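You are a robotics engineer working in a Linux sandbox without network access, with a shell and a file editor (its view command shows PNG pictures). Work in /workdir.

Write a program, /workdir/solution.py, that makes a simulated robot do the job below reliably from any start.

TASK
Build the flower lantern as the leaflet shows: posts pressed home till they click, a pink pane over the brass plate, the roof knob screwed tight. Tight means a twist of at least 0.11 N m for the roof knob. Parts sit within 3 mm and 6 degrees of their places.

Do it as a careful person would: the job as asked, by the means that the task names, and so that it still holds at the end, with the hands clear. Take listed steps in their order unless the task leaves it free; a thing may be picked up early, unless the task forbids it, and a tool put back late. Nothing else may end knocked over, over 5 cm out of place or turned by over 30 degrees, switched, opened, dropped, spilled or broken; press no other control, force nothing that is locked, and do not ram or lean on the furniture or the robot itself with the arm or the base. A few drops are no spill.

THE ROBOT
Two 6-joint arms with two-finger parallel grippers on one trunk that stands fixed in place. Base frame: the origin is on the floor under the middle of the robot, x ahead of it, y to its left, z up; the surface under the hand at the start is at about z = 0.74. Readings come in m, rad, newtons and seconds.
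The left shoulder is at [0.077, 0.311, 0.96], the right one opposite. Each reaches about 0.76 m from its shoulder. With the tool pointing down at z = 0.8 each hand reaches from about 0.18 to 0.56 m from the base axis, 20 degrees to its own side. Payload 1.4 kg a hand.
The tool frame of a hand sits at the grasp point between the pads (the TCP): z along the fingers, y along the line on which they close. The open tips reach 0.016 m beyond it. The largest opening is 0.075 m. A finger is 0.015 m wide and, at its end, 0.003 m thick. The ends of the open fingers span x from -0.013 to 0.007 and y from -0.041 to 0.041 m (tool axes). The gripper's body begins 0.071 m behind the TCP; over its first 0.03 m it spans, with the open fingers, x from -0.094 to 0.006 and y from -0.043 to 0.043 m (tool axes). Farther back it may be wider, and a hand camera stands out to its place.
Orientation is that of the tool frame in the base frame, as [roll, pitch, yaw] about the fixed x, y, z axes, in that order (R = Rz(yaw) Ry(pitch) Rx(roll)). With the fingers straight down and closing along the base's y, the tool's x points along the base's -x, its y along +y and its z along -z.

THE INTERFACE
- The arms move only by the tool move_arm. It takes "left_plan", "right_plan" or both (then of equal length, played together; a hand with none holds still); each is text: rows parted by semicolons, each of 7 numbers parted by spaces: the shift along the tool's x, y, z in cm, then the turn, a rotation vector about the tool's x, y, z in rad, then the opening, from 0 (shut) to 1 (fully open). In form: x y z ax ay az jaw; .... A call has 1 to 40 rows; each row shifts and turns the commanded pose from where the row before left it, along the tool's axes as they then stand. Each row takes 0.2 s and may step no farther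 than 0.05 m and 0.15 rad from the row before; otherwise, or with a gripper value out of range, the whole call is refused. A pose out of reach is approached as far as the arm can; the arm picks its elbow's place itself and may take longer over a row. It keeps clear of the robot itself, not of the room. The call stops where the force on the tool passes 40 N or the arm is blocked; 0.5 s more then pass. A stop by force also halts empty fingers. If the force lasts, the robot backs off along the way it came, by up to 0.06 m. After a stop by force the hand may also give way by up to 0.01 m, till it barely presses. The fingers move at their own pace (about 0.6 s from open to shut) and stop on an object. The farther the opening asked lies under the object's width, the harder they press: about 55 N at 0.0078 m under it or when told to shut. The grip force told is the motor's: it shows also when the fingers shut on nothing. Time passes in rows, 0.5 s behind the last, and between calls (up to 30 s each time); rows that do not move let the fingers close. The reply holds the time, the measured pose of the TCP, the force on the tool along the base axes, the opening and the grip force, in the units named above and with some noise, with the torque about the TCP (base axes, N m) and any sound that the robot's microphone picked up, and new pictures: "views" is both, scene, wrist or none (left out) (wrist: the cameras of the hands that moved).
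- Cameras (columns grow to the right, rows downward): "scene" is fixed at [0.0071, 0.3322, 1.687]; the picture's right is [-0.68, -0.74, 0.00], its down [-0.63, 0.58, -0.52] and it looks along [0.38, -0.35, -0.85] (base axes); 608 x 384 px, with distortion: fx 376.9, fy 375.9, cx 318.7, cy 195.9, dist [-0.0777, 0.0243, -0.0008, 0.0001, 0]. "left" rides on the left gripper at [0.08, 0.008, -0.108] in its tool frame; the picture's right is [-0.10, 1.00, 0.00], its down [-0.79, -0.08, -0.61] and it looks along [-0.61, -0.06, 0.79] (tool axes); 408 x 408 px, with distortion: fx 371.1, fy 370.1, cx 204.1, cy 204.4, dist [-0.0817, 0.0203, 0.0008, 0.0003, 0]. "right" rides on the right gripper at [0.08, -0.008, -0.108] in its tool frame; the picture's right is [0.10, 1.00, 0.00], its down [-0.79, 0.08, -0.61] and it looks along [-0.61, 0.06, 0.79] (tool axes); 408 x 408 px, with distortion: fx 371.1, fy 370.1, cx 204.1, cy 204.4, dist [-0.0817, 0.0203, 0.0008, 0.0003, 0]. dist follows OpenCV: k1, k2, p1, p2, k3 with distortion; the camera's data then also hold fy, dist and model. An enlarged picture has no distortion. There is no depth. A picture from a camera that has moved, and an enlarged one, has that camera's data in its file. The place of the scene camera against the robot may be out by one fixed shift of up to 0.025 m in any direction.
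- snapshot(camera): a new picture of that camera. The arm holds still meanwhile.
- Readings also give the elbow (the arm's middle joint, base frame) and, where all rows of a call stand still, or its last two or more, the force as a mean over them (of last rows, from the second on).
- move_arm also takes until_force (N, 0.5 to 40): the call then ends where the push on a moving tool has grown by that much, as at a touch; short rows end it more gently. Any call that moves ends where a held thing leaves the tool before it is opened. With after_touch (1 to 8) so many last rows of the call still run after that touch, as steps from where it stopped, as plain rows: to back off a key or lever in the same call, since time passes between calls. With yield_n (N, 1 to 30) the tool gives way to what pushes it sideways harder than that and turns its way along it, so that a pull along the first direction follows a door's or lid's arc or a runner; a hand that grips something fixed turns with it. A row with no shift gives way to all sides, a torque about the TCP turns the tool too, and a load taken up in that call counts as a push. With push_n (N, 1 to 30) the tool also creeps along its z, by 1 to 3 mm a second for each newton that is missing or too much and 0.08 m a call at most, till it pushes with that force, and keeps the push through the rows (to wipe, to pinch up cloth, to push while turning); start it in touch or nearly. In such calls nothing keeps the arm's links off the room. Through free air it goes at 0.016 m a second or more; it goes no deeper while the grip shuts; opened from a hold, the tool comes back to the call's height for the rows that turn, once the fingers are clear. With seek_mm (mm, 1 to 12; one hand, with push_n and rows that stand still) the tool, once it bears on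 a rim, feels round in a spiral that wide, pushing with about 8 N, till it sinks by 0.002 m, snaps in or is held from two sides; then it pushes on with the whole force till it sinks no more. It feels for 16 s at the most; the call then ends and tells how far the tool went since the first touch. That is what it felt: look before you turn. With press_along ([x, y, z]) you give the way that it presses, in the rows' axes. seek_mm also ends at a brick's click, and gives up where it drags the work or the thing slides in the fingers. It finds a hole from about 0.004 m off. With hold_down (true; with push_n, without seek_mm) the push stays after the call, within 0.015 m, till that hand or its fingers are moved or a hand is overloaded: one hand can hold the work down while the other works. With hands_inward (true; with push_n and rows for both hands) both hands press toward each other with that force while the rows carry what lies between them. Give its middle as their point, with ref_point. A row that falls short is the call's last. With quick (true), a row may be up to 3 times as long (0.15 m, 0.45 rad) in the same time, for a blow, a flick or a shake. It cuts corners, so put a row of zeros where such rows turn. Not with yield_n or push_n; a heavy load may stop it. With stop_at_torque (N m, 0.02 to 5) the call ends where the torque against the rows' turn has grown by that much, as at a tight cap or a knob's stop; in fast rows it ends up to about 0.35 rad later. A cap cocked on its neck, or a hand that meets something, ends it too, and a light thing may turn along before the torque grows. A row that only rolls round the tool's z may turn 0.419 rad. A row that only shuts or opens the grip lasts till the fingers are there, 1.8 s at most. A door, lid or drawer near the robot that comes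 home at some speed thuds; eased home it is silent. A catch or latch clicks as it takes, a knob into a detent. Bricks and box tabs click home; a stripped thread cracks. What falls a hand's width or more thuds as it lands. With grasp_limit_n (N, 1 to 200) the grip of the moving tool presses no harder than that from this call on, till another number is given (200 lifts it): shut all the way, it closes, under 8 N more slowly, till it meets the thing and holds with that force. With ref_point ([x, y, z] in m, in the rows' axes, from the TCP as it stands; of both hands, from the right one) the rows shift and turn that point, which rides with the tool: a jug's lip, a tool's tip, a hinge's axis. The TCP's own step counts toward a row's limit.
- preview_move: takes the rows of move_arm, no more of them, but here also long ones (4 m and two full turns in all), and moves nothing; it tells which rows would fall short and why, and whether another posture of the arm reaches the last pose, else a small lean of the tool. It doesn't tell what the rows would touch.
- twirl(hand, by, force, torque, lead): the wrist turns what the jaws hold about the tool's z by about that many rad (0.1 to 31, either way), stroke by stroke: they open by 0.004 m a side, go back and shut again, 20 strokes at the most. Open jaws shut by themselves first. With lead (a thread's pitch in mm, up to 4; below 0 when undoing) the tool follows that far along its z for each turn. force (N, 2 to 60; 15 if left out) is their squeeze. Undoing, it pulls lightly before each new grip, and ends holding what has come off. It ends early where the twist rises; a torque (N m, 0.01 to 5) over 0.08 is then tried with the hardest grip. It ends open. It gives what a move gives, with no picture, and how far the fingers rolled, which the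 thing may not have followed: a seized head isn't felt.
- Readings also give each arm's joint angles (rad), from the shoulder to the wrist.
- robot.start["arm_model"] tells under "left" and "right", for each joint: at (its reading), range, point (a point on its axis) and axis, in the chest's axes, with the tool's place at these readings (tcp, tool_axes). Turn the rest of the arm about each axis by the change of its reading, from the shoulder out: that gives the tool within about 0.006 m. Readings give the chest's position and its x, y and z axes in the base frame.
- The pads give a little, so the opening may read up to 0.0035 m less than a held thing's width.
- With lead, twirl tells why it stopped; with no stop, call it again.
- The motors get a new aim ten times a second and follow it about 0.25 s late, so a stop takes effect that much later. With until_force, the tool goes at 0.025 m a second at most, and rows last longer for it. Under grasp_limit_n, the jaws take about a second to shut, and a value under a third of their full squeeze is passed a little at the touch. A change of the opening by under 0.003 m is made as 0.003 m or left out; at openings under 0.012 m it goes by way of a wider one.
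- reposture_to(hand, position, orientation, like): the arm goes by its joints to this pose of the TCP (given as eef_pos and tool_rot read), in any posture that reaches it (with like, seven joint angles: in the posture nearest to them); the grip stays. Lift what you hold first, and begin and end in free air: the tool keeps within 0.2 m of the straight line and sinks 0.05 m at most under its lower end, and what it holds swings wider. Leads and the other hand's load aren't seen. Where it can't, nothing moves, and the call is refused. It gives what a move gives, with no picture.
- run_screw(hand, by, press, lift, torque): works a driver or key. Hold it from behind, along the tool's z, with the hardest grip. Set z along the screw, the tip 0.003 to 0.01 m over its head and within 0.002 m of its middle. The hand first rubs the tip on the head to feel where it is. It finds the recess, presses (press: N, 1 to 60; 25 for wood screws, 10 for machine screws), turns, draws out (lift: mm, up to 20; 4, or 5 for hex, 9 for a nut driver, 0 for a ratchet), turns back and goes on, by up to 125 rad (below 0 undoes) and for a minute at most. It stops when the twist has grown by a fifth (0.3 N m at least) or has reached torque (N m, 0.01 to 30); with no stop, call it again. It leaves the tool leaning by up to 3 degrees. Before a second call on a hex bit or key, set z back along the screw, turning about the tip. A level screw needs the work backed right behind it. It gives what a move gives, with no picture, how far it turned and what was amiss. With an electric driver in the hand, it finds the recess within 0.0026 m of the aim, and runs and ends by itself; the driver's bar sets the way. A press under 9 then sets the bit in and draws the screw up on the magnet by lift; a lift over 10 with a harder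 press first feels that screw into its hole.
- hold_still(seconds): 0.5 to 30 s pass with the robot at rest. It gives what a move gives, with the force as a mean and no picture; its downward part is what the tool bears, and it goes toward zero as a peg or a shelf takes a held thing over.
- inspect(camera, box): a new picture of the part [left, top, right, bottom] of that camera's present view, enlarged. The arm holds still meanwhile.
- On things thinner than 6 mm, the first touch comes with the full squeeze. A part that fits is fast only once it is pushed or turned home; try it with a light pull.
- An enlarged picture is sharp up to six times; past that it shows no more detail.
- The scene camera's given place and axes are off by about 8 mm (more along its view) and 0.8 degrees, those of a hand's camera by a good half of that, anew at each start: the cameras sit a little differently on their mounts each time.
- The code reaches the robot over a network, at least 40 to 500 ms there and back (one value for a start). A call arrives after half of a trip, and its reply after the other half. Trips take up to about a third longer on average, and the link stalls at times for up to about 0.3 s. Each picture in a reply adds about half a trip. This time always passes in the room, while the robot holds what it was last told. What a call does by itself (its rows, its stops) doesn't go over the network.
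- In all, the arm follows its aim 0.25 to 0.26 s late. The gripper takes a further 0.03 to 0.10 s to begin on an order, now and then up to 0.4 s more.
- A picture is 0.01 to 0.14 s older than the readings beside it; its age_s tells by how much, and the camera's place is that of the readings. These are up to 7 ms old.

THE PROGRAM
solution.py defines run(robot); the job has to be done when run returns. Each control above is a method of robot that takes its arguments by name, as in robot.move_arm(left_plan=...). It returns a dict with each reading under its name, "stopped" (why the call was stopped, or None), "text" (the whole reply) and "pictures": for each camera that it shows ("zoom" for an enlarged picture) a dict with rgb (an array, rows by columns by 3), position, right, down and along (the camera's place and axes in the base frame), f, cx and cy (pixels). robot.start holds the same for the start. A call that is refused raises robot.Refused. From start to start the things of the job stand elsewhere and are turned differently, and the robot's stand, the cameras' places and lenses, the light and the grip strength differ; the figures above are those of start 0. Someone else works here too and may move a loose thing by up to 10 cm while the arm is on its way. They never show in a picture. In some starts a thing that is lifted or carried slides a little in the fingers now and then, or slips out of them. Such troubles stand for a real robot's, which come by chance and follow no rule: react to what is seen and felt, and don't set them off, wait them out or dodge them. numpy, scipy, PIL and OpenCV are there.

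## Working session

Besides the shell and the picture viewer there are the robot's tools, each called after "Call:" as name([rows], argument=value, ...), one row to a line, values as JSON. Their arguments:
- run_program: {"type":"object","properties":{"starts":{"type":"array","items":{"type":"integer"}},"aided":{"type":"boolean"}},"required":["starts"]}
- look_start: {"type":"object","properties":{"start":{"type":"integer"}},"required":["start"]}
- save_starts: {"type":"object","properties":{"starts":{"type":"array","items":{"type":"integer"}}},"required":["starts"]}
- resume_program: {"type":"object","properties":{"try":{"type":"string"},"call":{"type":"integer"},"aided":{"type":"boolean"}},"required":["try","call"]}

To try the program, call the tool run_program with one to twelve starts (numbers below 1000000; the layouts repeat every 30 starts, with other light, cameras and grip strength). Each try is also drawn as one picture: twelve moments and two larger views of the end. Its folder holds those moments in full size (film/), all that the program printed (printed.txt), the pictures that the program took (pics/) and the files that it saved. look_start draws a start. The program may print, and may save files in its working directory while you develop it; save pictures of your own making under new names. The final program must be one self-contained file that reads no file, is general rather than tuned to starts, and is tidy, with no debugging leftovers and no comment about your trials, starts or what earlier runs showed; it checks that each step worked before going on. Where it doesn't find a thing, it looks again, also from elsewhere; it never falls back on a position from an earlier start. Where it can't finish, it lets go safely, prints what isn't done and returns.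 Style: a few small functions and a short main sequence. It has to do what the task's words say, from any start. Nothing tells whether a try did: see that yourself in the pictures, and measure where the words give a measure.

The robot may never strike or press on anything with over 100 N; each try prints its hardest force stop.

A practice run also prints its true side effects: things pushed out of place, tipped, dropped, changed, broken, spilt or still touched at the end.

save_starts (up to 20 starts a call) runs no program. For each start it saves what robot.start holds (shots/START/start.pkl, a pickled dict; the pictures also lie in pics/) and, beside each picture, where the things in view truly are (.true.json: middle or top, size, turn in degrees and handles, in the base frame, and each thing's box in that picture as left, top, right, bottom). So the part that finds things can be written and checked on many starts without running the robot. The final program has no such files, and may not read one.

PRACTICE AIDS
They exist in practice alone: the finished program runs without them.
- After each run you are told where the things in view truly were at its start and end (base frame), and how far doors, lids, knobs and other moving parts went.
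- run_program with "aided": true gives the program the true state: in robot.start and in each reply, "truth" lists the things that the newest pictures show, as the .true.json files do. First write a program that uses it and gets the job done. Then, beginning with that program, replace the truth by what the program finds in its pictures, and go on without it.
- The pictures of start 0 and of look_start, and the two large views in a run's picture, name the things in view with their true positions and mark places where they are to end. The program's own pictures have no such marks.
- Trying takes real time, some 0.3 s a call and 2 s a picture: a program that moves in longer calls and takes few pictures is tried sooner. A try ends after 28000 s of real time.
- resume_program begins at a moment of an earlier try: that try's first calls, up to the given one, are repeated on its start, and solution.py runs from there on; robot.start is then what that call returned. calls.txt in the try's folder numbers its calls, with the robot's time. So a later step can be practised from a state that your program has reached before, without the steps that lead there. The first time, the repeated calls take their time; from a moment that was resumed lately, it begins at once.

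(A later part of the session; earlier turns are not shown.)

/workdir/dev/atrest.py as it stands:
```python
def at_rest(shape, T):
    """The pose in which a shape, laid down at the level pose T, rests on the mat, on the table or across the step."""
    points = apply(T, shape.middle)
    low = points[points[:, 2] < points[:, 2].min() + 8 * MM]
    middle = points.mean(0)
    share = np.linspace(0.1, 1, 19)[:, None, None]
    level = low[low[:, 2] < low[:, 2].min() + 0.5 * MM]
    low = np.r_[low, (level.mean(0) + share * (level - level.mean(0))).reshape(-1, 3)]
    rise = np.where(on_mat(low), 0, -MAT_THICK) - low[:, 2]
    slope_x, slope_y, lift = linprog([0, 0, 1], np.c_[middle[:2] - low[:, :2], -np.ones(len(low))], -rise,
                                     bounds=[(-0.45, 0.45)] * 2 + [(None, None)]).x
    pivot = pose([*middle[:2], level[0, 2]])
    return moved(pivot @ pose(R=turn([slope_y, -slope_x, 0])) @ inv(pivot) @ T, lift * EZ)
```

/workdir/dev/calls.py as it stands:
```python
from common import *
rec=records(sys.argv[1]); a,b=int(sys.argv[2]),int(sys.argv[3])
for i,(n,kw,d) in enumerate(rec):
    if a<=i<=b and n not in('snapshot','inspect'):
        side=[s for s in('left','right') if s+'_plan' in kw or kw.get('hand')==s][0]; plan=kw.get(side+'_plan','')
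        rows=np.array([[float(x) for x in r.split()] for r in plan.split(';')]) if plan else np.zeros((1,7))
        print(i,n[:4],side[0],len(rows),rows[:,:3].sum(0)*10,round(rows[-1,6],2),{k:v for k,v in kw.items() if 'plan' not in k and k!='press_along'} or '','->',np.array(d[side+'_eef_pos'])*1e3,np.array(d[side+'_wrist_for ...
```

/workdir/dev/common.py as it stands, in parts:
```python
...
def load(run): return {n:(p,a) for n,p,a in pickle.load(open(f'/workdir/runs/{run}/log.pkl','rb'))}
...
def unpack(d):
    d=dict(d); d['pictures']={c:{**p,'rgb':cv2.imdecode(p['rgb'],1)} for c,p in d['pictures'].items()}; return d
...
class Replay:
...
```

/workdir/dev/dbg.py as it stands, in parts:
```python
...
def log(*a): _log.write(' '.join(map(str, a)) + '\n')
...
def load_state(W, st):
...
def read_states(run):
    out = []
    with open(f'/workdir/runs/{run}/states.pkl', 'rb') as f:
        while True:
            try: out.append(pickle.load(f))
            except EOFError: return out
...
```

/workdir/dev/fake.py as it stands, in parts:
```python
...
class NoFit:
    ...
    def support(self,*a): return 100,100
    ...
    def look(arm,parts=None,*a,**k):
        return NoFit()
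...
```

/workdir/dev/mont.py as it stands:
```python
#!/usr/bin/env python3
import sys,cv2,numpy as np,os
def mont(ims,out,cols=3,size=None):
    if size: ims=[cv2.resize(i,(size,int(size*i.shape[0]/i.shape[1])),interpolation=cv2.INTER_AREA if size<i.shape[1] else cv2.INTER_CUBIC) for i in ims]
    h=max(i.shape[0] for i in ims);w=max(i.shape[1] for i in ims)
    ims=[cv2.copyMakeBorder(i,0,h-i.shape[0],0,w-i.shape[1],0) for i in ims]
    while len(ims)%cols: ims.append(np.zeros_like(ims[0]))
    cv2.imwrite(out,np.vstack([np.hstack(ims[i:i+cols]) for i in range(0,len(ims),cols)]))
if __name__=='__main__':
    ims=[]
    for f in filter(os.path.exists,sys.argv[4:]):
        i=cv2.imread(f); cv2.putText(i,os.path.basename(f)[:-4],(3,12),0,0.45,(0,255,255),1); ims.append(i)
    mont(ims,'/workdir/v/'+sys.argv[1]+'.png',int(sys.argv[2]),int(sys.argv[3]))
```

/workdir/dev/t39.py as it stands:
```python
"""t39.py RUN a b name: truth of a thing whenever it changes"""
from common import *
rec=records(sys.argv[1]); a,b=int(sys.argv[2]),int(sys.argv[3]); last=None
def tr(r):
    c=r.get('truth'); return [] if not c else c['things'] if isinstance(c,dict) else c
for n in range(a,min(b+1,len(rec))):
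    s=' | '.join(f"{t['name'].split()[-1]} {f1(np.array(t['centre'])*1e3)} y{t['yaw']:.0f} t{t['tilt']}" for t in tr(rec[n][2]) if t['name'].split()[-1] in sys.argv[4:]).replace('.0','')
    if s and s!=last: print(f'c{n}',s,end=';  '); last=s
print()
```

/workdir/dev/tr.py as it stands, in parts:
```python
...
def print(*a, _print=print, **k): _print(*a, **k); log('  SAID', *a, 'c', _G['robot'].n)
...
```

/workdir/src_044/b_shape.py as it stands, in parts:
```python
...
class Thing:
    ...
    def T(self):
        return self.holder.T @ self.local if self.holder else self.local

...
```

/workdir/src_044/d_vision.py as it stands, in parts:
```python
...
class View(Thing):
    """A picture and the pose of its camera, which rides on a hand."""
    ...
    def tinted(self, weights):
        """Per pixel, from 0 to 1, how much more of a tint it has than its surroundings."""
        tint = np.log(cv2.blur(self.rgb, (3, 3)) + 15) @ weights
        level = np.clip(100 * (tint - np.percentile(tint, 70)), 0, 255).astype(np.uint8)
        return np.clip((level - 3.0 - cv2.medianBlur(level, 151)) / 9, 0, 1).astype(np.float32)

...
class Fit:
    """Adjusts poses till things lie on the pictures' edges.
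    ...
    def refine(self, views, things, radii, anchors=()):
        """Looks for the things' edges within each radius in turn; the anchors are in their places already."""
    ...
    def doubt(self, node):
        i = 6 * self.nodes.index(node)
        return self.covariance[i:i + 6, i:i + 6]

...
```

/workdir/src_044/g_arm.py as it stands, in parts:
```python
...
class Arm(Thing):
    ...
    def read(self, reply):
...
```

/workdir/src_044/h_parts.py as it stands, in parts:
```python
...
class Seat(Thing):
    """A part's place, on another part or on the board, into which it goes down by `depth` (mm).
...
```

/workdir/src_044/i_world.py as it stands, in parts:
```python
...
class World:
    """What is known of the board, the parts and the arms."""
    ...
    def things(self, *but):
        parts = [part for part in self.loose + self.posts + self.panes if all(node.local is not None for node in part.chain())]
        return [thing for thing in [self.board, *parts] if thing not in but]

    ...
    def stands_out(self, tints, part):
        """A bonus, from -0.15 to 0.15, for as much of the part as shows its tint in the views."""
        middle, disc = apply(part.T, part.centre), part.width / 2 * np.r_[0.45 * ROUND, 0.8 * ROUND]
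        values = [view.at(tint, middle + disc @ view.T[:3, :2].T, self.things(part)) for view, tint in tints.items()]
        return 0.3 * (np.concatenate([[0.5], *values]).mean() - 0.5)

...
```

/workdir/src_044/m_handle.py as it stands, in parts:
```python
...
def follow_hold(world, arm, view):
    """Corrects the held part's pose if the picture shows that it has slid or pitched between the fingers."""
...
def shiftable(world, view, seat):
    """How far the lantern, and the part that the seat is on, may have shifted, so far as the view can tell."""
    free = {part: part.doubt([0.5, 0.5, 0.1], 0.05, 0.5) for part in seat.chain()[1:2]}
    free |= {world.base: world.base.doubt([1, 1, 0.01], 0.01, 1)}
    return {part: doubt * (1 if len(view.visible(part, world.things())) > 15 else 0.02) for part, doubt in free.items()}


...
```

```bash
cd /workdir/dev && ./lg 044_start90 "== roof" 110 | grep -v look_from; python3 t39.py 044_start90 590 790 roof knob frame | cut -c1-4000
```

```text
== roof c 598 t 809.9
  chose right  tilt 10.0 -1.6,0,61.0 headings -29.7,-3.7
  n0600 pick r board 125/130  .3,.5,.1,-.1,.1,.2
  settled roof .76 .2,-.1,-.2,.1,0,0
  n0604 pick r board 72/74  .7,.8,0,-.2,.2,-.2
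  picked True .0269 .6,0,.3,0,-.1,-.1
  n0608 watch r board 134/148  .5,.2,0,-.1,.1,0 | frame 0/0 0,0,0,0,0,0 | base 0/0 0,0,0,0,0,0 | roof 95/136 0,0,0,0,0,0
  n0612 watch r board 137/147  0,-.1,.2,.1,0,-.1 | frame 0/0 0,0,0,0,0,0 | base 0/0 0,0,0,0,0,0 | roof 109/158 0,0,0,0,.1,0
  aligned .5,-.5,9.9,-.3,-.1,0 1.4,.7,-.7
  pushed 5 1.0,-.4,1.2,-.3,-.3,0 1.2,1.1,.6
  n0615 watch r board 141/151  .3,.3,.1,0,0,0 | frame 0/0 0,0,0,0,0,0 | base 0/0 0,0,0,0,0,0 | roof 93/136 0,0,0,0,0,0
  entered .8,-.1,1.0,-.2,-.3,0 1.2,1.1,.6
  pushed 5 .6,.7,-.2,0,-.4,0 0,-.4,4.9
  sunk .6,.7,-.2,0,-.4,0 0,-.4,4.9
  n0620 release r board 231/250  -.2,-.4,.5,.1,0,.1 | frame 0/0 0,0,0,0,0,0 | base 0/0 0,0,0,0,0,0
  settled roof .77 0,-.6,-.1,0,.4,-.1
  FINAL roof .8,.2,0,0,0,-.1
##### knob c 620 cpu 178 real 1676
  chose right REST tilt 30.0 0,-4.5,27.4 headings 45.2,15.0
  n0621 pick r board 208/225  .1,-.5,-.4,.1,0,.1
  settled knob .72 .1,.3,-.1,2.3,.1,0
  n0626 pick r board 133/153  -.5,.5,.2,0,0,0
  picked True .0262 -1.0,0,.7,-.2,-.1,0
  n0630 watch r board 196/197  1.1,-.2,.9,.1,.1,-.2 | base 0/0 0,0,0,0,0,0 | knob 20/39 0,0,0,0,0,0
  pushed 5 -.4,1.9,-1.2,.2,-.2,0 -3.2,-4.6,7.1
  sunk -.4,1.9,-1.2,.2,-.2,0 -3.2,-4.6,7.1
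  n0637 release r board 229/229  0,-1.4,1.4,.1,.1,0 | base 0/0 0,0,0,0,0,0
  settled knob .62 -.2,.6,.6,-.3,.1,0
  chose right  tilt 0 0,0,28.0 headings 150.0,131.2
  n0638 pick r board 118/118  -.8,.1,.2,0,-.1,-.2
  settled knob .79 .1,.1,-.1,-2.3,-.2,0
  n0642 pick r board 91/91  -.2,.7,.3,-.1,.1,-.1
  picked True .0262 1.1,-.1,-.6,0,.2,-.4
  n0646 watch r board 172/172  .1,-.4,.5,0,0,0 | roof 115/143 -.1,-.1,0,0,0,0 | base 0/0 0,0,0,0,0,0 | knob 22/24 0,0,-.1,0,0,0
  n0649 watch r board 174/174  -.2,-.3,.4,0,0,0 | roof 155/203 0,0,0,0,0,0 | base 0/0 0,0,0,0,0,0 | knob 37/48 0,0,.1,.1,0,0
  aligned -.1,-.3,11.3,.1,.2,0 4.3,2.8,1.4
  pushed 5 215.4,-7.4,195.4,.4,.1,0 3.4,3.5,7.0
  n0652 watch r board 175/176  .2,-.3,-.5,.2,.1,0 | roof 118/139 .5,.2,0,0,0,.6 | base 0/0 0,0,0,0,0,0 | knob 22/24 0,0,0,0,0,0
  entered .1,.2,6.2,.5,.2,0 3.4,3.5,7.0
  rolled -194.9 False [-.04, -.04, .07] 3.7,1.2,6.4
  n0657 regrip r board 133/138  -.3,-.3,.5,0,-.1,0 | roof 116/143 -.4,-.1,0,0,0,-1.7 | base 0/0 0,0,0,0,0,0 | knob 36/38 0,0,-.1,0,0,0
  gap 5.5 roof -1.2 base -127.6,-14.1,0,-.1,0,-3.5
  rolled -190.1 False [0, .06, .07] 1.7,.4,.8
  n0665 regrip r board 127/128  .8,-.3,.3,0,.1,.1 | roof 114/142 -.3,-.1,0,0,0,-.4 | base 0/0 0,0,0,0,0,0 | knob 35/38 0,0,.2,0,0,0
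  gap 5.2 roof -1.7 base -127.6,-14.1,0,-.1,0,-3.5
  rolled -190.1 False [-.05, .15, .1] 3.9,1.1,2.7
  n0672 regrip r board 126/130  .5,-.2,.2,.1,0,.2 | roof 114/141 0,.2,0,0,0,.2 | base 0/0 0,0,0,0,0,0 | knob 35/38 0,0,0,0,0,0
  gap 4.6 roof -1.5 base -127.6,-14.1,0,-.1,0,-3.5
  rolled -190.0 False [-.12, .15, .04] 5.1,1.5,2.1
  n0680 regrip r board 121/124  .6,-.1,.3,0,0,.2 | roof 111/139 0,-.1,0,0,0,-.2 | base 0/0 0,0,0,0,0,0 | knob 34/38 0,0,.1,0,0,0
  gap 4.1 roof -1.6 base -127.6,-14.1,0,-.1,0,-3.5
  rolled -190.2 False [.06, .02, .05] 4.5,1.5,1.6
  n0688 regrip r board 126/129  .5,0,.3,0,0,.1 | roof 111/138 .2,0,0,0,0,-.1 | base 0/0 0,0,0,0,0,0 | knob 36/38 0,0,0,0,0,0
  gap 3.6 roof -1.7 base -127.6,-14.1,0,-.1,0,-3.5
  rolled -190.0 False [-.02, .04, .06] 3.4,1.4,2.0
  n0696 regrip r board 128/132  .5,-.2,.1,0,0,.1 | roof 114/144 0,-.1,0,0,0,-.1 | base 0/0 0,0,0,0,0,0 | knob 34/38 0,0,0,0,0,0
  gap 3.1 roof -1.8 base -127.6,-14.1,0,-.1,0,-3.5
  rolled -190.1 False [.11, -.14, .06] 3.5,.1,3.2
  n0704 regrip r board 125/128  0,-.2,.3,0,0,0 | roof 116/144 0,-.1,0,0,0,.1 | base 0/0 0,0,0,0,0,0 | knob 35/38 0,0,0,0,0,0
  gap 2.5 roof -1.8 base -127.6,-14.1,0,-.1,0,-3.5
  rolled -190.3 False [.02, -.02, .08] 3.5,1.4,.7
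  n0712 regrip r board 123/126  0,-.3,0,.1,0,.1 | roof 117/144 .1,.1,0,0,0,0 | base 0/0 0,0,0,0,0,0 | knob 35/38 0,0,-.1,0,0,0
  gap 1.9 roof -1.8 base -127.6,-14.1,0,-.1,0,-3.5
  rolled -190.3 False [-.06, -.01, .03] 3.0,1.4,.7
  n0721 regrip r board 116/121  .3,.2,.3,-.1,0,.1 | roof 119/144 -.1,0,0,0,0,0 | base 0/0 0,0,0,0,0,0 | knob 36/38 0,0,.1,0,0,0
  gap 1.4 roof -1.8 base -127.6,-14.1,0,-.1,0,-3.5
  rolled -189.6 False [-.19, .21, .09] 4.6,2.1,2.9
  n0726 regrip r board 115/120  .4,-.1,.1,0,0,.1 | roof 117/144 0,.1,0,0,0,-.1 | base 0/0 0,0,0,0,0,0 | knob 34/38 0,0,0,0,0,0
  gap .9 roof -1.8 base -127.6,-14.1,0,-.1,0,-3.5
  rolled -189.4 False [-.02, 0, .05] 4.7,1.3,.2
  n0731 regrip r board 104/118  .3,-.1,.1,0,0,.2 | roof 30/144 -.2,-.3,0,0,0,0 | base 0/0 0,0,0,0,0,0 | knob 7/38 0,0,0,0,0,0
  SAID Trying again, as the knob is not on its stud. c 731
  FIND ['knob'] c 731
  located knob lead .81 .64 3 on roof -131.2,-14.8,211.1 lean .5 yaw -5.5
##### knob c 739 cpu 191 real 2192
  chose right  tilt 0 0,0,28.0 headings 99.5,129.5
  n0740 pick r board 155/166  -.6,-.4,-.1,.1,-.1,-.1
  settled knob .98 .3,0,.1,.2,-.1,0
  n0744 pick r board 138/156  -.2,0,.2,0,0,-.1
  picked True .0262 .4,0,1.7,-.1,.1,-.3
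  rolled -190.4 False [-.07, .13, .07] 4.7,2.7,2.5
  n0751 regrip r board 110/124  .5,-.1,-.3,.1,.1,.2 | roof 27/141 .3,.1,0,0,0,-.1 | base 0/0 0,0,0,0,0,0 | knob 7/38 0,0,-.1,0,0,0
  SAID Trying again, as the knob is not on its stud. c 751
  FIND ['knob'] c 751
  located knob lead .78 .58 3 on roof -122.0,-12.4,210.6 lean .3 yaw -5.6
##### knob c 759 cpu 196 real 2262
  chose right  tilt 0 0,0,28.0 headings -65.6,129.4
  n0760 pick r board 168/179  .4,-.2,-.3,.1,0,.1
  settled knob .92 -.7,.3,.2,-.1,-.5,0
  n0764 pick r board 160/170  -.3,0,.1,0,-.1,0
  picked True .026 -.3,0,-.9,-.3,0,-.3
  rolled -190.2 False [-.13, .07, .03] 3.0,-.2,4.7
  n0771 regrip r board 133/134  .2,.4,.1,-.1,.1,.2 | roof 25/140 0,-.3,0,0,0,-.6 | base 0/0 0,0,0,0,0,0 | knob 5/38 0,0,-.1,0,0,0
  SAID Trying again, as the knob is not on its stud. c 771
  FIND ['knob'] c 771
  located knob lead .78 .59 3 on roof -128.9,-24.2,210.2 lean .3 yaw -6.2
##### knob c 779 cpu 201 real 2321
  chose right  tilt 0 0,0,28.0 headings -36.2,128.8
  n0780 pick r board 289/321  -.5,.1,-.3,-.1,-.2,-.1
  settled knob .89 -.2,.4,.1,2.0,.2,0
  n0786 pick r board 243/278  0,.1,.2,0,0,-.1
c590 frame 366,-114,888 y86 t0 | roof 338,-390,783 y-120 t0 | knob 408,-280,762 y-171 t0;  c592 frame 366,-115,878 y86 t0 | roof 338,-390,783 y-120 t0 | knob 408,-280,762 y-171 t0;  c604 frame 366,-115,878 y86 t0 | roof 339,-390,783 y-120 t0 | knob 408,-280,762 y-171 t0;  c606 frame 366,-115,878 y86 t0 | roof 338,-389,801 y-120 t0 | knob 408,-280,762 y-171 t0;  c607 frame 366,-115,878 y86 t0 | roof 364,-114,925 y-94 t1 | knob 408,-280,762 y-171 t0;  c609 frame 366,-115,878 y86 t0 | roof 366,-115,923 y-94 t0 | knob 408,-280,762 y-171 t0;  c610 frame 366,-115,878 y86 t0 | roof 365,-115,921 y-94 t0 | knob 408,-280,762 y-171 t0;  c611 frame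 366,-115,878 y86 t0 | roof 366,-114,921 y-94 t0 | knob 408,-280,762 y-171 t0;  c613 frame 366,-115,878 y86 t0 | roof 366,-114,920 y-94 t0 | knob 408,-280,762 y-171 t0;  c614 frame 366,-115,878 y86 t0 | roof 366,-114,912 y-94 t0 | knob 408,-280,762 y-171 t0;  c615 frame 366,-114,878 y86 t0 | roof 366,-114,912 y-94 t0 | knob 408,-280,762 y-171 t0;  c616 frame 366,-115,878 y86 t0 | roof 366,-115,911 y-94 t0 | knob 408,-280,762 y-171 t0;  c617 frame 366,-114,878 y86 t0 | roof 366,-115,911 y-94 t0 | knob 408,-280,762 y-171 t0;  c618 frame 366,-115,878 y86 t0 | roof 366,-115,911 y-94 t0 | knob 408,-280,762 y-171 t0;  c626 frame 366,-115,878 y86 t0 | roof 366,-115,911 y-94 t0 | knob 408,-279,762 y-171 t0;  c628 frame 366,-115,878 y86 t0 | roof 366,-115,911 y-94 t0 | knob 408,-279,780 y-171 t0;  c629 frame 366,-115,878 y86 t0 | roof 366,-115,911 y-94 t0 | knob 390,100,770 y158 t1;  c631 frame 366,-115,878 y86 t0 | roof 366,-115,911 y-94 t0 | knob 391,101,769 y159 t1;  c632 frame 366,-114,878 y86 t0 | roof 366,-115,911 y-94 t0 | knob 391,101,762 y159 t0;  c633 frame 366,-114,878 y86 t0 | roof 366,-115,911 y-94 t0 | knob 391,102,762 y159 t0;  c635 frame 366,-114,878 y86 t0 | roof 366,-114,911 y-94 t0 | knob 391,102,762 y159 t0;  c642 frame 366,-114,878 y86 t0 | roof 366,-115,911 y-94 t0 | knob 391,102,762 y159 t0;  c644 frame 366,-114,878 y86 t0 | roof 366,-115,911 y-94 t0 | knob 390,101,779 y159 t0;  c645 frame 366,-114,878 y86 t0 | roof 366,-115,911 y-94 t0 | knob 367,-113,968 y141 t2;  c647 frame 366,-114,878 y86 t0 | roof 366,-115,911 y-94 t0 | knob 366,-114,964 y140 t2;  c648 frame 366,-114,878 y86 t0 | roof 366,-115,911 y-94 t0 | knob 366,-114,963 y140 t2;  c651 frame 366,-115,878 y87 t0 | roof 366,-115,911 y-93 t0 | knob 366,-115,958 y140 t0;  c653 frame 366,-115,878 y86 t0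 | roof 366,-114,911 y-95 t0 | knob 366,-114,958 y-54 t0;  c660 frame 366,-114,878 y86 t0 | roof 366,-114,911 y-95 t0 | knob 366,-114,958 y-53 t0;  c661 frame 366,-115,878 y86 t0 | roof 366,-115,911 y-95 t0 | knob 366,-115,957 y117 t0;  c667 frame 366,-114,878 y86 t0 | roof 367,-114,912 y-95 t0 | knob 367,-114,958 y118 t0;  c668 frame 366,-114,878 y86 t0 | roof 366,-114,911 y-95 t0 | knob 366,-114,957 y-72 t0;  c677 frame 366,-115,878 y86 t0 | roof 366,-115,911 y-95 t0 | knob 366,-115,956 y98 t0;  c678 frame 366,-115,878 y86 t0 | roof 366,-115,911 y-95 t0 | knob 366,-115,956 y99 t0;  c683 frame 366,-115,878 y86 t0 | roof 366,-115,911 y-95 t0 | knob 366,-114,956 y98 t0;  c684 frame 366,-115,878 y86 t0 | roof 366,-114,912 y-95 t1 | knob 366,-114,956 y-91 t1;  c686 frame 366,-115,878 y86 t0 | roof 366,-115,911 y-95 t0 | knob 366,-115,956 y-91 t0;  c691 frame 366,-114,878 y86 t0 | roof 366,-114,911 y-95 t0 | knob 366,-114,956 y-90 t0;  c692 frame 366,-115,878 y86 t0 | roof 366,-115,911 y-95 t0 | knob 366,-115,955 y80 t0;  c699 frame 366,-114,878 y87 t0 | roof 366,-114,911 y-95 t0 | knob 366,-114,955 y81 t0;  c700 frame 366,-114,878 y86 t0 | roof 366,-114,911 y-95 t0 | knob 366,-114,955 y-108 t0;  c702 frame 366,-115,878 y86 t0 | roof 366,-115,911 y-95 t0 | knob 366,-115,955 y-108 t0;  c708 frame 366,-115,878 y86 t0 | roof 366,-114,911 y-95 t0 | knob 366,-114,954 y62 t0;  c709 frame 366,-115,878 y86 t0 | roof 366,-115,911 y-95 t0 | knob 366,-114,954 y62 t0;  c710 frame 366,-115,878 y86 t0 | roof 366,-115,911 y-95 t0 | knob 366,-115,9
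```

```bash
cd /workdir/dev && python3 t39.py 044_start90 718 790 roof knob | tr ';' '\n' | head -40; python3 calls.py 044_start90 720 732;  python3 mont.py a90 3 408 ../runs/044_start90/n0721a.jpg ../runs/044_start90/n0726a.jpg ../runs/044_start90/n0731a.jpg ../runs/044_start90/n0740a.jpg ../runs/044_start90/n0744a.jpg ../runs/044_start90/n0751a.jpg
```

```text
c718 roof 366,-115,911 y-95 t0 | knob 366,-115,953 y-127 t0
  c722 roof 366,-114,911 y-95 t0 | knob 366,-114,954 y-127 t0
  c723 roof 366,-115,911 y-96 t0 | knob 366,-115,953 y44 t0
  c727 roof 367,-113,923 y-82 t5 | knob 364,-115,965 y37 t5
  c728 roof 364,-114,920 y124 t5 | knob 368,-113,961 y-151 t5
  c729 roof 362,-115,918 y124 t0 | knob 362,-115,960 y-151 t0
  c747 roof 370,-113,918 y-14 t0 | knob 370,-113,960 y19 t1
  c749 roof 371,-113,918 y-14 t0 | knob 371,-113,960 y19 t0
  c750 roof 370,-112,918 y-14 t0 | knob 370,-112,960 y19 t0
  c764 roof 370,-112,918 y-14 t0 | knob 371,-112,960 y19 t0
  c765 roof 371,-112,918 y-14 t0 | knob 371,-112,960 y19 t0
  c767 roof 362,-121,918 y-87 t1 | knob 362,-121,959 y-171 t1
  c769 roof 361,-122,918 y-87 t0 | knob 361,-122,959 y-171 t0
  c770 roof 365,-122,918 y-85 t5 | knob 367,-119,960 y-169 t5
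  c773 roof 364,-124,918 y-85 t0 | knob 364,-124,959 y-169 t0
  c786 roof 364,-124,918 y-85 t1 | knob 365,-123,959 y-169 t1
  c788 roof 365,-124,937 y-85 t1 | knob 365,-123,978 y-169 t1
  c789 roof 364,-113,929 y80 t3 | knob 363,-115,971 y-4 t3
  
720 move r 39 [ 1.31 -3.23  0.5 ] 0.59  -> [ 363.5 -110.6  969.1] [5.3 3.4 2.1] 0.0442  
722 move r 1 [0. 0. 0.] 0.0  -> [ 363.8 -110.1  969. ] [-3.6 -2.8 -0.3] 0.026  
723 move r 39 [-1.72  0.5  -0.61] 0.0 {'stop_at_torque': 0.14} -> [ 365.7 -110.7  969.6] [4.6 2.1 2.9] 0.0262  
724 move r 1 [0. 0. 0.] 0.59  -> [ 366.2 -110.5  969.8] [-3.2 -1.1 -1.8] 0.0442  
725 move r 39 [ 3.75 -0.38  0.66] 0.59  -> [ 363.4 -110.6  968.9] [2.6 2.2 1.9] 0.0442  
727 move r 1 [0. 0. 0.] 0.0  -> [ 362.2 -112.1  969.5] [-1.   0.8  0.3] 0.0262  
728 move r 39 [-9.66  3.27 -0.6 ] 0.0 {'stop_at_torque': 0.14} -> [ 367.  -107.5  967.9] [4.7 1.3 0.2] 0.0262  
729 move r 1 [0. 0. 0.] 0.59  -> [ 367.4 -108.   968.1] [ 1.3  0.9 -1.3] 0.0444  
730 move r 39 [10.88 -6.03  0.6 ] 0.59  -> [ 363.1 -111.6  967.6] [ 0.2  1.4 -1.1] 0.0444  
732 move r 1 [0. 0. 0.] 0.59  -> [ 363.1 -111.6  967.7] [ 1.   1.  -1.1] 0.0444  
```

View /workdir/v/a90.png

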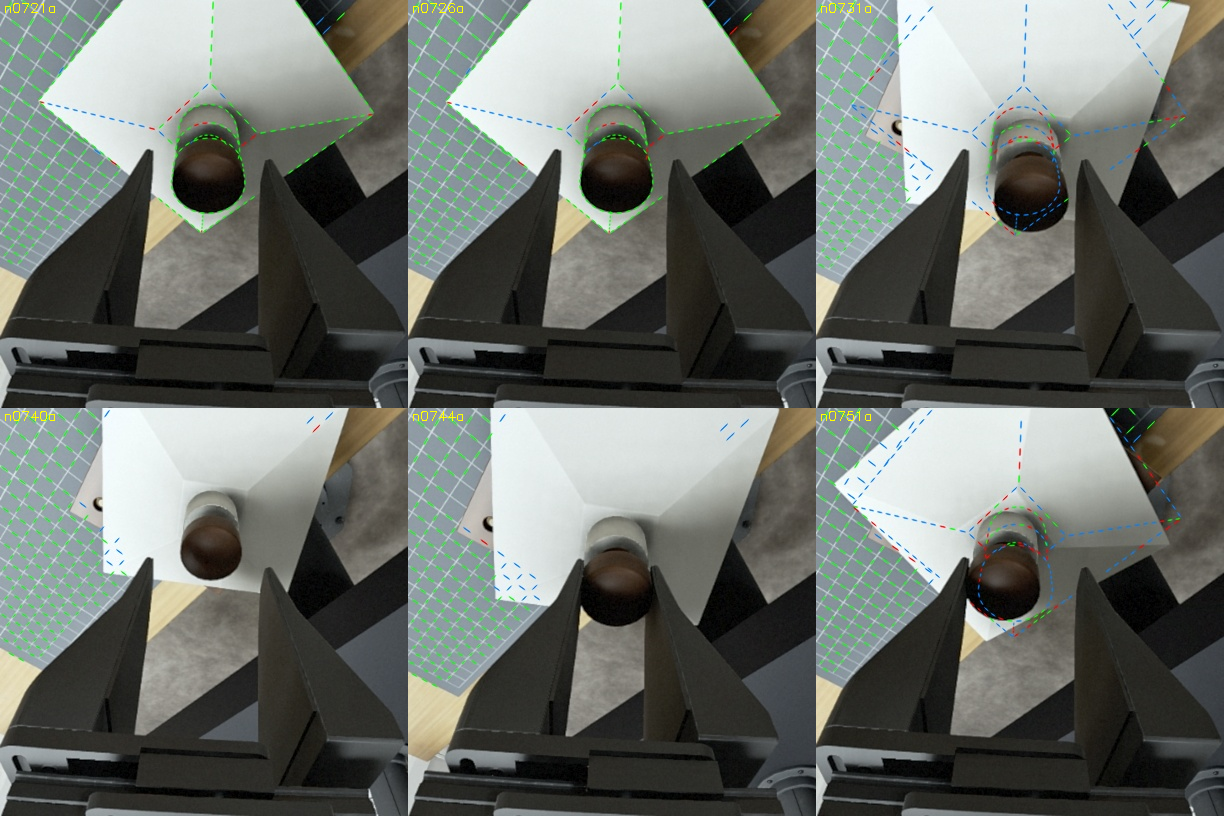

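```bash
cd /workdir/dev && ./lg 044_start90 "FIND \['roof" 120 | grep -v look_from; python3 t39.py 044_start90 789 888 roof knob base | tr ';' '\n' | head -40; sed -n 1,151p ../src/c_kit.py | grep -n -A14 "def knob_shape\|def roof_shape\|def frame_shape"
```

```text
  FIND ['roof', 'base'] c 790
  located base lead .07 .80 3 on None -128.0,-19.0,12.2 lean 4.0 yaw .8
  located roof lead .09 .79 6 on frame -127.9,-13.5,163.9 lean .3 yaw -3.7
  located base lead .13 .87 12 on None -121.4,-10.8,10.7 lean .6 yaw 9.3
  located base lead .04 .77 15 on None -125.1,-17.5,12.1 lean .1 yaw -1.0
  located roof lead .07 .77 15 on frame -128.0,-13.4,163.7 lean .3 yaw -4.0
  located roof lead .05 .75 18 on frame -126.8,-13.4,159.2 lean 3.0 yaw -6.6
  located base lead .10 .83 22 on None -131.7,-3.8,9.6 lean 1.0 yaw 10.2
  located base lead .04 .76 25 on None -127.6,-12.2,11.8 lean .2 yaw -3.5
  located roof lead .05 .75 25 on frame -130.9,-13.0,158.1 lean 2.1 yaw -1.9
  located roof lead .05 .75 28 on frame -128.8,-13.0,159.0 lean .9 yaw -3.7
== roof c 847 t 1553.2
  FINAL roof .9,-.5,.2,0,.1,-2.4
##### knob c 847 cpu 868 real 3226
  chose right  tilt .2 .4,-.4,27.6 headings .2,129.1
  n0850 watch r board 161/177  .2,0,-.1,.1,-.1,.1 | roof 26/138 0,.3,0,0,0,-.1 | base 0/0 0,0,0,0,0,0 | knob 19/25 0,0,-.1,0,0,0
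  n0855 watch r board 163/178  -.2,.2,.1,-.1,0,0 | roof 35/199 .3,.3,0,0,0,.1 | base 0/0 0,0,0,0,0,0 | knob 35/50 0,.1,0,0,0,0
  aligned .3,.1,11.0,-.1,.2,0 3.4,3.3,-.8
  pushed 5 .1,0,7.4,-.2,.5,0 4.2,3.5,6.2
  n0858 watch r board 163/172  -.7,-.1,-.1,.1,-.1,-.2 | roof 27/137 .3,.5,0,0,0,0 | base 0/0 0,0,0,0,0,0 | knob 21/25 0,0,0,0,0,0
  n0861 watch r board 166/178  -.3,0,.2,0,0,-.1 | roof 32/199 .3,.1,0,0,0,.2 | base 0/0 0,0,0,0,0,0 | knob 37/50 0,.1,0,0,0,0
  aligned .6,.1,10.3,-.4,.5,0 -3.0,-1.3,-3.9
  pushed 5 1.1,.5,7.6,-.4,.6,0 -1.2,-.5,1.3
  n0864 watch r board 159/168  .1,-.2,-.2,.1,0,0 | roof 29/138 -.2,.1,0,0,0,0 | base 0/0 0,0,0,0,0,0 | knob 22/25 0,0,0,0,0,0
  n0867 watch r board 164/175  -.2,-.1,.1,0,0,0 | roof 28/196 0,0,0,0,0,-.2 | base 0/0 0,0,0,0,0,0 | knob 40/50 .1,.1,.1,0,0,0
  aligned 0,.2,10.1,-.1,0,0 -1.4,-.3,-3.3
  pushed 5 .9,.6,7.2,0,0,0 .8,2.2,3.9
  n0870 watch r board 161/171  -.5,-.3,-.1,.1,-.1,-.1 | roof 27/137 -.1,.1,0,0,0,0 | base 0/0 0,0,0,0,0,0 | knob 20/25 0,0,0,0,0,0
  n0874 watch r board 165/177  -.1,0,0,0,0,.1 | roof 30/197 .3,.1,0,0,0,-.2 | base 0/0 0,0,0,0,0,0 | knob 40/50 .1,.1,.1,0,-.1,0
  n0878 watch r board 166/175  .8,0,0,0,0,.1 | roof 37/198 -.1,.3,0,0,0,0 | base 0/0 0,0,0,0,0,0 | knob 42/50 .1,0,.1,0,-.1,0
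  aligned -.6,.3,11.0,.1,-.2,0 -3.3,-2.4,-4.3
  pushed 5 -.4,1.7,7.1,.3,-.1,0 .8,1.8,6.4
  n0881 watch r board 161/165  -.4,-.1,0,0,0,-.1 | roof 23/138 0,0,0,0,0,-.1 | base 0/0 0,0,0,0,0,0 | knob 21/25 0,0,0,0,0,0
  entered -.2,1.3,7.0,.2,-.1,0 .8,1.8,6.4
  rolled -192.2 False [-.05, .18, .13] 3.3,1.3,6.0
  n0886 regrip r board 106/116  .4,.1,.1,0,0,.2 | roof 29/142 -.3,-.1,0,0,0,-.3 | base 0/0 0,0,0,0,0,0 | knob 8/38 0,0,.1,0,0,0
  SAID Stopped, as the knob is not on its stud. Not done: knob. c 886
END c 888 cpu 872 real 3387
c789 roof 364,-113,929 y80 t3 | knob 363,-115,971 y-4 t3 | base 371,-111,763 y-81 t0
  c791 roof 261,-420,937 y-49 t4 | knob 259,-417,978 y-132 t4 | base 371,-111,763 y-81 t0
  c793 roof 261,-419,937 y-49 t4 | knob 259,-417,978 y-132 t4 | base 371,-111,763 y-81 t0
  c794 roof 261,-419,936 y-49 t4 | knob 259,-417,978 y-132 t4 | base 371,-111,763 y-81 t0
  c798 roof 261,-419,936 y-49 t4 | knob 259,-417,977 y-133 t4 | base 371,-111,763 y-81 t0
  c804 roof 261,-419,937 y-49 t4 | knob 260,-417,978 y-133 t4 | base 371,-111,763 y-81 t0
  c808 roof 261,-419,937 y-49 t4 | knob 260,-418,978 y-133 t4 | base 371,-111,763 y-81 t0
  c811 roof 262,-419,937 y-49 t4 | knob 260,-418,978 y-133 t4 | base 371,-111,763 y-81 t0
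  c822 roof 262,-419,937 y-49 t3 | knob 260,-418,978 y-133 t3 | base 371,-111,763 y-81 t0
  c828 roof 262,-419,936 y-49 t3 | knob 260,-417,978 y-133 t3 | base 371,-111,763 y-81 t0
  c842 roof 262,-419,936 y-50 t3 | knob 260,-417,978 y-133 t3 | base 371,-111,763 y-81 t0
  c843 roof 262,-418,936 y-50 t3 | knob 260,-417,978 y-133 t3 | base 371,-111,763 y-81 t0
  c849 roof 368,-114,925 y79 t2 | knob 368,-115,966 y-5 t2 | base 371,-111,763 y-81 t0
  c851 roof 368,-114,923 y79 t2 | knob 368,-115,964 y-5 t2 | base 371,-111,763 y-81 t0
  c852 roof 366,-115,921 y79 t2 | knob 366,-116,962 y-5 t2 | base 371,-111,763 y-81 t0
  c854 roof 366,-113,922 y79 t2 | knob 367,-114,963 y-5 t2 | base 371,-111,763 y-81 t0
  c857 roof 366,-112,919 y79 t1 | knob 366,-113,960 y-5 t1 | base 371,-111,763 y-81 t0
  c860 roof 367,-112,921 y79 t1 | knob 366,-113,962 y-5 t1 | base 371,-111,763 y-81 t0
  c863 roof 366,-113,919 y79 t1 | knob 366,-114,960 y-5 t1 | base 371,-111,763 y-81 t0
  c865 roof 367,-112,920 y79 t1 | knob 367,-113,961 y-5 t1 | base 371,-111,763 y-81 t0
  c866 roof 366,-112,921 y79 t1 | knob 367,-113,962 y-5 t1 | base 371,-111,763 y-81 t0
  c868 roof 367,-112,921 y79 t1 | knob 367,-113,962 y-5 t1 | base 371,-111,763 y-81 t0
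  c869 roof 366,-113,918 y79 t0 | knob 366,-113,959 y-5 t0 | base 371,-111,763 y-81 t0
  c873 roof 367,-112,921 y79 t1 | knob 366,-113,963 y-5 t1 | base 371,-111,763 y-81 t0
  c876 roof 367,-114,921 y79 t0 | knob 367,-114,962 y-5 t0 | base 371,-111,763 y-81 t0
  c877 roof 368,-113,922 y79 t0 | knob 368,-114,963 y-5 t0 | base 371,-111,763 y-81 t0
  c880 roof 367,-114,918 y79 t0 | knob 367,-114,959 y-5 t0 | base 371,-111,763 y-81 t0
  c882 roof 364,-111,918 y-81 t0 | knob 364,-111,959 y165 t0 | base 371,-111,763 y-81 t0
  c883 roof 364,-111,918 y-82 t0 | knob 364,-111,959 y165 t0 | base 371,-111,763 y-81 t0
  c884 roof 367,-111,916 y-82 t4 | knob 370,-111,957 y164 t4 | base 371,-111,763 y-81 t0
  
68:def frame_shape():
69-    s = Shape()
70-    s.surface(SQUARE, [(32, 0), (60.8, 0), (60.8, 11), (32, 11), (32, 0), (60.8, 0)])
71-    for corner in SQUARE * PITCH / MM:
72-        s.hole(ROUND[::2], 5.2, 11, corner)
73-    for half, middle in (([14.4, 60.8], [46.4, 0]), ([60.8, 14.4], [0, 46.4])):
74-        for side in (-1, 1):
75-            s.block(SQUARE * half, (1, 0), (1, 11), side * np.array(middle))
76-    return s.done()
77-
78-
79:def roof_shape():
80-    s = Shape()
81-    s.solid(SQUARE, [(31, 0), (31, 7)], piece=15)
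82-    s.solid(SQUARE, [(65.8, 7), (65.8, 11), (17, 41.8)])
83-    s.solid(ROUND, [(13.9, 41.8), (13.9, 61.6)])
84-    s.solid(ROUND[::2], [(3, 61.6), (3, 68.3), (2, 70)])
85-    return s.done()
86-
87-
88:def knob_shape():
89-    s = Shape()
90-    s.solid(ROUND, [(9, 0), (9, 10), (14, 12.3), (14, 23.7), (8.5, 28)], piece=4, smooth=True)
91-    s.hole(ROUND[::2], 3.5, 0, face=-EZ)
92-    return s.done()
93-
94-
95-def room_shape():
96-    """The table, and a leaning wall where the leaflet stands."""
97-    s = Shape()
98-    s.block(SQUARE, (2000, -100), (2000, -8))
99-    s.hull([[x, y, z] for x, z in ((172, -8), (245, 265), (400, -8), (400, 265)) for y in (-450, 450)])
100-    return s.done()
101-
102-
```

```bash
cd /workdir/dev && cat > t53.py <<'E'
"""t53.py RUN...: support of fitted parts (and of absent ones) in release / arrival views"""
from common import *
import re
out=[]
for g in sys.argv[1:]:
  for d in sorted(glob.glob(f'/workdir/runs/{g}*')):
    run=os.path.basename(d); R=Replay(run); rec=R.rec; W=World(R)
    txt=open(d+'/log.txt').read()
    calls={int(m[1]):(m[2],m[3]) for m in re.finditer(r'n(\d{4}) (release|watch) (\w) ',txt)}
    states=read_states(run); final=[s for s in states][-1][2]
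    load_state(W,final); allp=W.posts+W.panes+W.loose
    seats={p:(p.seat.local,p.seat.holder) for p in allp if p.seat.holder}
    lastn=-10
    for n,tag,st in states:
        if tag!='look' or n not in calls: continue
        kind,side=calls[n]
        if kind=='watch' and not (rec[n-1][0]=='move_arm' and len(rec[n-1][1].get('left_plan',rec[n-1][1].get('right_plan','')).split(';'))>5 and 'push_n' not in rec[n-1][1]): continue
        load_state(W,st)
        arm=W.arms[side=='r']
        for a in W.arms: a.read([r[2] for r in rec[:n+1] if 'left_opening' in r[2]][-1])
        if rec[n][0]!='snapshot': continue
        view=View(unpack(rec[n][2])['pictures'][arm.side],arm.mount,arm)
        if arm.held: follow_hold(W,arm,view)
        W.look(arm,shiftable(W,view,Seat(np.eye(4),W.base)),radius=8,view=view)
        for i,p in enumerate(allp):
            if p.fitted and p.holder not in W.arms: lab=1
            elif p in seats and not p.fitted and p.holder is None and math.dist(p.T[:3,3],W.base.T[:3,3])>.13 and seats[p][1].local is not None and (seats[p][1] is W.base or seats[p][1].fitted): lab=0
            else: continue
            keep=p.local,p.holder
            if not lab: p.local,p.holder=seats[p]
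            f=Fit({p:p.doubt(.5,.5,.5)},W.things()).refine([view],[p],(4,2.5))
            h,s=f.support(p)
            tint=W.stands_out({view:view.tinted(p.tint)},p) if p.tint is not None and s else 0
            out.append((run,n,kind,p.name,i,lab,h,s,tint))
            p.local,p.holder=keep
pickle.dump(out,open('/tmp/t53_'+sys.argv[1][-2:]+'.pkl','wb'))
E
ls -d ../runs/044*; (time python3 t53.py 044_start78 044_start82 044_start88 044_start91 044_start64 044_start96) 2>&1 | tail -5 & (time python3 t53.py 044_start67 044_start68 044_start71 044_start104 044_start85 044_start90) 2>&1 | tail -5; wait
```

```text
../runs/044_start104
../runs/044_start64
../runs/044_start67
../runs/044_start68
../runs/044_start71
../runs/044_start78
../runs/044_start82
../runs/044_start85
../runs/044_start88
../runs/044_start90
../runs/044_start91
../runs/044_start96

real	0m43.125s
user	0m41.643s
sys	0m0.539s

real	0m44.711s
user	0m43.432s
sys	0m0.512s
```

```bash
cd /workdir/dev && python3 - <<'E'
import pickle,glob,numpy as np
o=[r for f in glob.glob('/tmp/t53_*.pkl') for r in pickle.load(open(f,'rb'))]
np.set_printoptions(precision=2,suppress=True,linewidth=200)
for name in ('cup','candle','post','pane','frame','roof'):
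  for kind in ('release','watch'):
    for lab in (1,0):
        for lo,hi in ((15,30),(30,999)):
            v=[(r[6]/(r[7]+3)) for r in o if r[3]==name and r[2]==kind and (r[5] and not(name=='candle' and r[0].endswith('78') and r[1]>188))==lab and lo<=r[7]<hi]
            if v: print(name,kind,lab,lo,len(v),np.percentile(v,[0,2,10,50,90,98,100]))
E
```

```text
cup release 1 15 10 [0.7  0.71 0.73 0.78 0.84 0.86 0.86]
cup release 1 30 96 [0.61 0.71 0.77 0.86 0.91 0.91 0.92]
cup watch 1 15 34 [0.52 0.52 0.63 0.81 0.85 0.88 0.89]
cup watch 1 30 58 [0.69 0.72 0.8  0.86 0.91 0.92 0.92]
candle release 1 15 19 [0.32 0.42 0.6  0.82 0.89 0.9  0.91]
candle release 1 30 126 [0.52 0.55 0.62 0.73 0.83 0.88 0.91]
candle release 0 15 3 [0.03 0.04 0.08 0.25 0.31 0.32 0.32]
candle release 0 30 9 [0.04 0.05 0.07 0.25 0.36 0.44 0.45]
candle watch 1 15 7 [0.5  0.52 0.61 0.77 0.85 0.85 0.85]
candle watch 1 30 92 [0.59 0.59 0.64 0.77 0.86 0.9  0.93]
candle watch 0 30 9 [0.05 0.06 0.12 0.24 0.49 0.53 0.53]
post release 1 15 24 [0.   0.   0.2  0.77 0.86 0.87 0.88]
post release 1 30 332 [0.   0.64 0.72 0.89 0.94 0.96 0.98]
post release 0 15 16 [0.   0.01 0.1  0.21 0.29 0.35 0.38]
post release 0 30 209 [0.02 0.06 0.1  0.19 0.28 0.36 0.43]
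post watch 1 15 29 [0.65 0.66 0.72 0.83 0.87 0.89 0.9 ]
post watch 1 30 206 [0.   0.46 0.72 0.87 0.93 0.94 0.96]
post watch 0 15 29 [0.   0.02 0.04 0.13 0.36 0.44 0.48]
post watch 0 30 145 [0.02 0.06 0.09 0.18 0.28 0.32 0.38]
pane release 1 15 42 [0.33 0.49 0.61 0.73 0.87 0.88 0.88]
pane release 1 30 3 [0.61 0.61 0.62 0.64 0.68 0.69 0.69]
pane release 0 15 226 [0.   0.07 0.12 0.23 0.39 0.6  0.81]
pane release 0 30 246 [0.03 0.06 0.09 0.2  0.32 0.39 0.74]
pane watch 1 15 35 [0.42 0.6  0.69 0.79 0.88 0.88 0.88]
pane watch 1 30 34 [0.58 0.6  0.61 0.69 0.8  0.83 0.86]
pane watch 0 15 110 [0.   0.   0.07 0.22 0.39 0.44 0.52]
pane watch 0 30 174 [0.   0.04 0.07 0.17 0.31 0.39 0.46]
frame release 0 15 3 [0.12 0.13 0.14 0.19 0.44 0.49 0.5 ]
frame release 0 30 171 [0.14 0.14 0.17 0.26 0.36 0.4  0.5 ]
frame watch 0 15 13 [0.07 0.07 0.1  0.19 0.38 0.44 0.45]
frame watch 0 30 108 [0.04 0.07 0.16 0.28 0.41 0.48 0.54]
roof watch 1 30 13 [0.21 0.22 0.32 0.77 0.81 0.84 0.85]
```

```bash
cd /workdir/dev && python3 - <<'E'
import re,glob,numpy as np,collections,pickle
np.set_printoptions(precision=2,suppress=True,linewidth=200)
D=collections.defaultdict(list)
for f in glob.glob('../runs/04[2-4]*/log.txt'):
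    L=open(f).read().split('\n'); last=None
    for l in L:
        m=re.match(r'  n(\d+) (\w+) ',l)
        if m:
            last=m[2]; n=m[1]; k=0
            if last=='regrip':
                for mm in re.finditer(r'(roof|knob) (\d+)/(\d+)',l): D['regrip',mm[1]].append((int(mm[2])/(int(mm[3])+3),f[8:20],n))
        m=re.match(r'  settled (\w+) (\S+)',l)
        if m and last in('release','pick'): D[last,m[1]].append((float(m[2]),f[8:20],n))
for k in sorted(D):
    v=sorted(D[k]); print(k,len(v),np.percentile([x[0] for x in v],[2,10,50]),[f'{a:.2f} {b.replace("_start"," ").strip("/l")} {c}' for a,b,c in v[:5]])
o=[r for f in glob.glob('/tmp/t53_*.pkl') for r in pickle.load(open(f,'rb'))]
print([r[:5]+r[6:8] for r in o if r[5] and r[7]>=25 and r[6]/(r[7]+3)<.5 and not (r[3]=='candle' and r[0].endswith('78'))])
E
```

```text
('pick', 'base') 24 [0.73 0.78 0.82] ['0.73 043 62 0151', '0.73 044 90 0127', '0.77 044 88 0107', '0.80 043 82 0107', '0.80 044 96 0109']
('pick', 'candle') 23 [0.61 0.63 0.7 ] ['0.61 044 91 0072', '0.62 043 77 0057', '0.63 043 65 0076', '0.63 043 69 0076', '0.64 044 71 0066']
('pick', 'cup') 26 [0.49 0.65 0.73] ['0.45 043 73 0041', '0.54 044 90 0040', '0.64 044 91 0038', '0.65 044 82 0041', '0.66 043 69 0038']
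('pick', 'frame') 23 [0.79 0.81 0.86] ['0.79 044 78 0529', '0.80 044 104 0512', '0.81 043 77 0521', '0.81 044 88 0498', '0.84 042 100 0545']
('pick', 'knob') 72 [0.29 0.57 0.73] ['0.11 044 64 0575', '0.26 043 63 0774', '0.34 044 64 0586', '0.39 044 64 0612', '0.43 044 64 0628']
('pick', 'pane') 102 [0.62 0.74 0.84] ['0.46 042 100 0368', '0.61 043 82 0806', '0.62 042 100 0509', '0.63 042 100 0439', '0.64 043 82 0808']
('pick', 'post') 182 [0.82 0.86 0.91] ['0.38 044 78 0189', '0.75 042 100 0267', '0.81 044 91 0310', '0.82 043 109 0349', '0.82 043 77 0175']
('pick', 'roof') 25 [0.43 0.73 0.78] ['0.22 043 77 0569', '0.66 043 73 0541', '0.73 044 91 0511', '0.74 044 68 0790', '0.74 044 88 0528']
('regrip', 'knob') 294 [0.66 0.75 0.86] ['0.12 044 90 0771', '0.17 044 90 0731', '0.17 044 90 0751', '0.20 044 90 0886', '0.66 042 100 0664']
('regrip', 'roof') 294 [0.71 0.73 0.79] ['0.17 044 90 0771', '0.19 044 90 0751', '0.20 044 90 0886', '0.20 044 90 0731', '0.69 044 91 0674']
('release', 'base') 23 [0.67 0.72 0.77] ['0.66 042 87 0138', '0.69 044 90 0141', '0.72 042 100 0121', '0.73 043 109 0134', '0.74 043 62 0165']
('release', 'candle') 46 [0.46 0.48 0.57] ['0.42 043 69 0153', '0.46 044 104 0165', '0.48 042 87 0138', '0.48 043 109 0134', '0.48 044 64 0139']
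('release', 'cup') 47 [0.57 0.74 0.81] ['0.47 044 78 0121', '0.58 043 109 0134', '0.68 043 69 0153', '0.72 042 100 0121', '0.73 043 62 0165']
('release', 'frame') 22 [0.78 0.78 0.83] ['0.78 043 77 0567', '0.78 044 104 0541', '0.78 044 91 0510', '0.79 044 78 0555', '0.80 043 72 0700']
('release', 'knob') 38 [0.43 0.53 0.66] ['0.32 044 64 0642', '0.47 042 100 0158', '0.50 044 104 0145', '0.50 044 91 0110', '0.54 044 96 0108']
('release', 'pane') 92 [0.59 0.76 0.84] ['0.56 043 69 0424', '0.57 043 82 0739', '0.60 043 73 0409', '0.68 044 88 0449', '0.72 042 87 0479']
('release', 'post') 178 [0.75 0.82 0.9 ] ['0.72 043 63 0363', '0.74 043 82 0243', '0.74 044 90 0310', '0.75 043 109 0197', '0.75 044 104 0349']
('release', 'roof') 24 [0.68 0.72 0.76] ['0.66 043 63 0773', '0.71 043 73 0561', '0.72 043 65 0563', '0.73 044 78 0580', '0.73 044 85 0614']
[('044_start78', 538, 'watch', 'post', 0, 0, 36), ('044_start78', 555, 'release', 'post', 0, 0, 31), ('044_start82', 581, 'watch', 'post', 0, 18, 34), ('044_start91', 498, 'watch', 'post', 0, 2, 33), ('044_start91', 510, 'release', 'post', 0, 0, 32), ('044_start64', 500, 'watch', 'post', 0, 9, 33), ('044_start68', 512, 'watch', 'post', 0, 38, 116), ('044_start90', 576, 'watch', 'post', 0, 21, 43), ('044_start90', 790, 'watch', 'roof', 12, 39, 156), ('044_start90', 850, 'watch', 'roof', 12, 29, 138)]
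```

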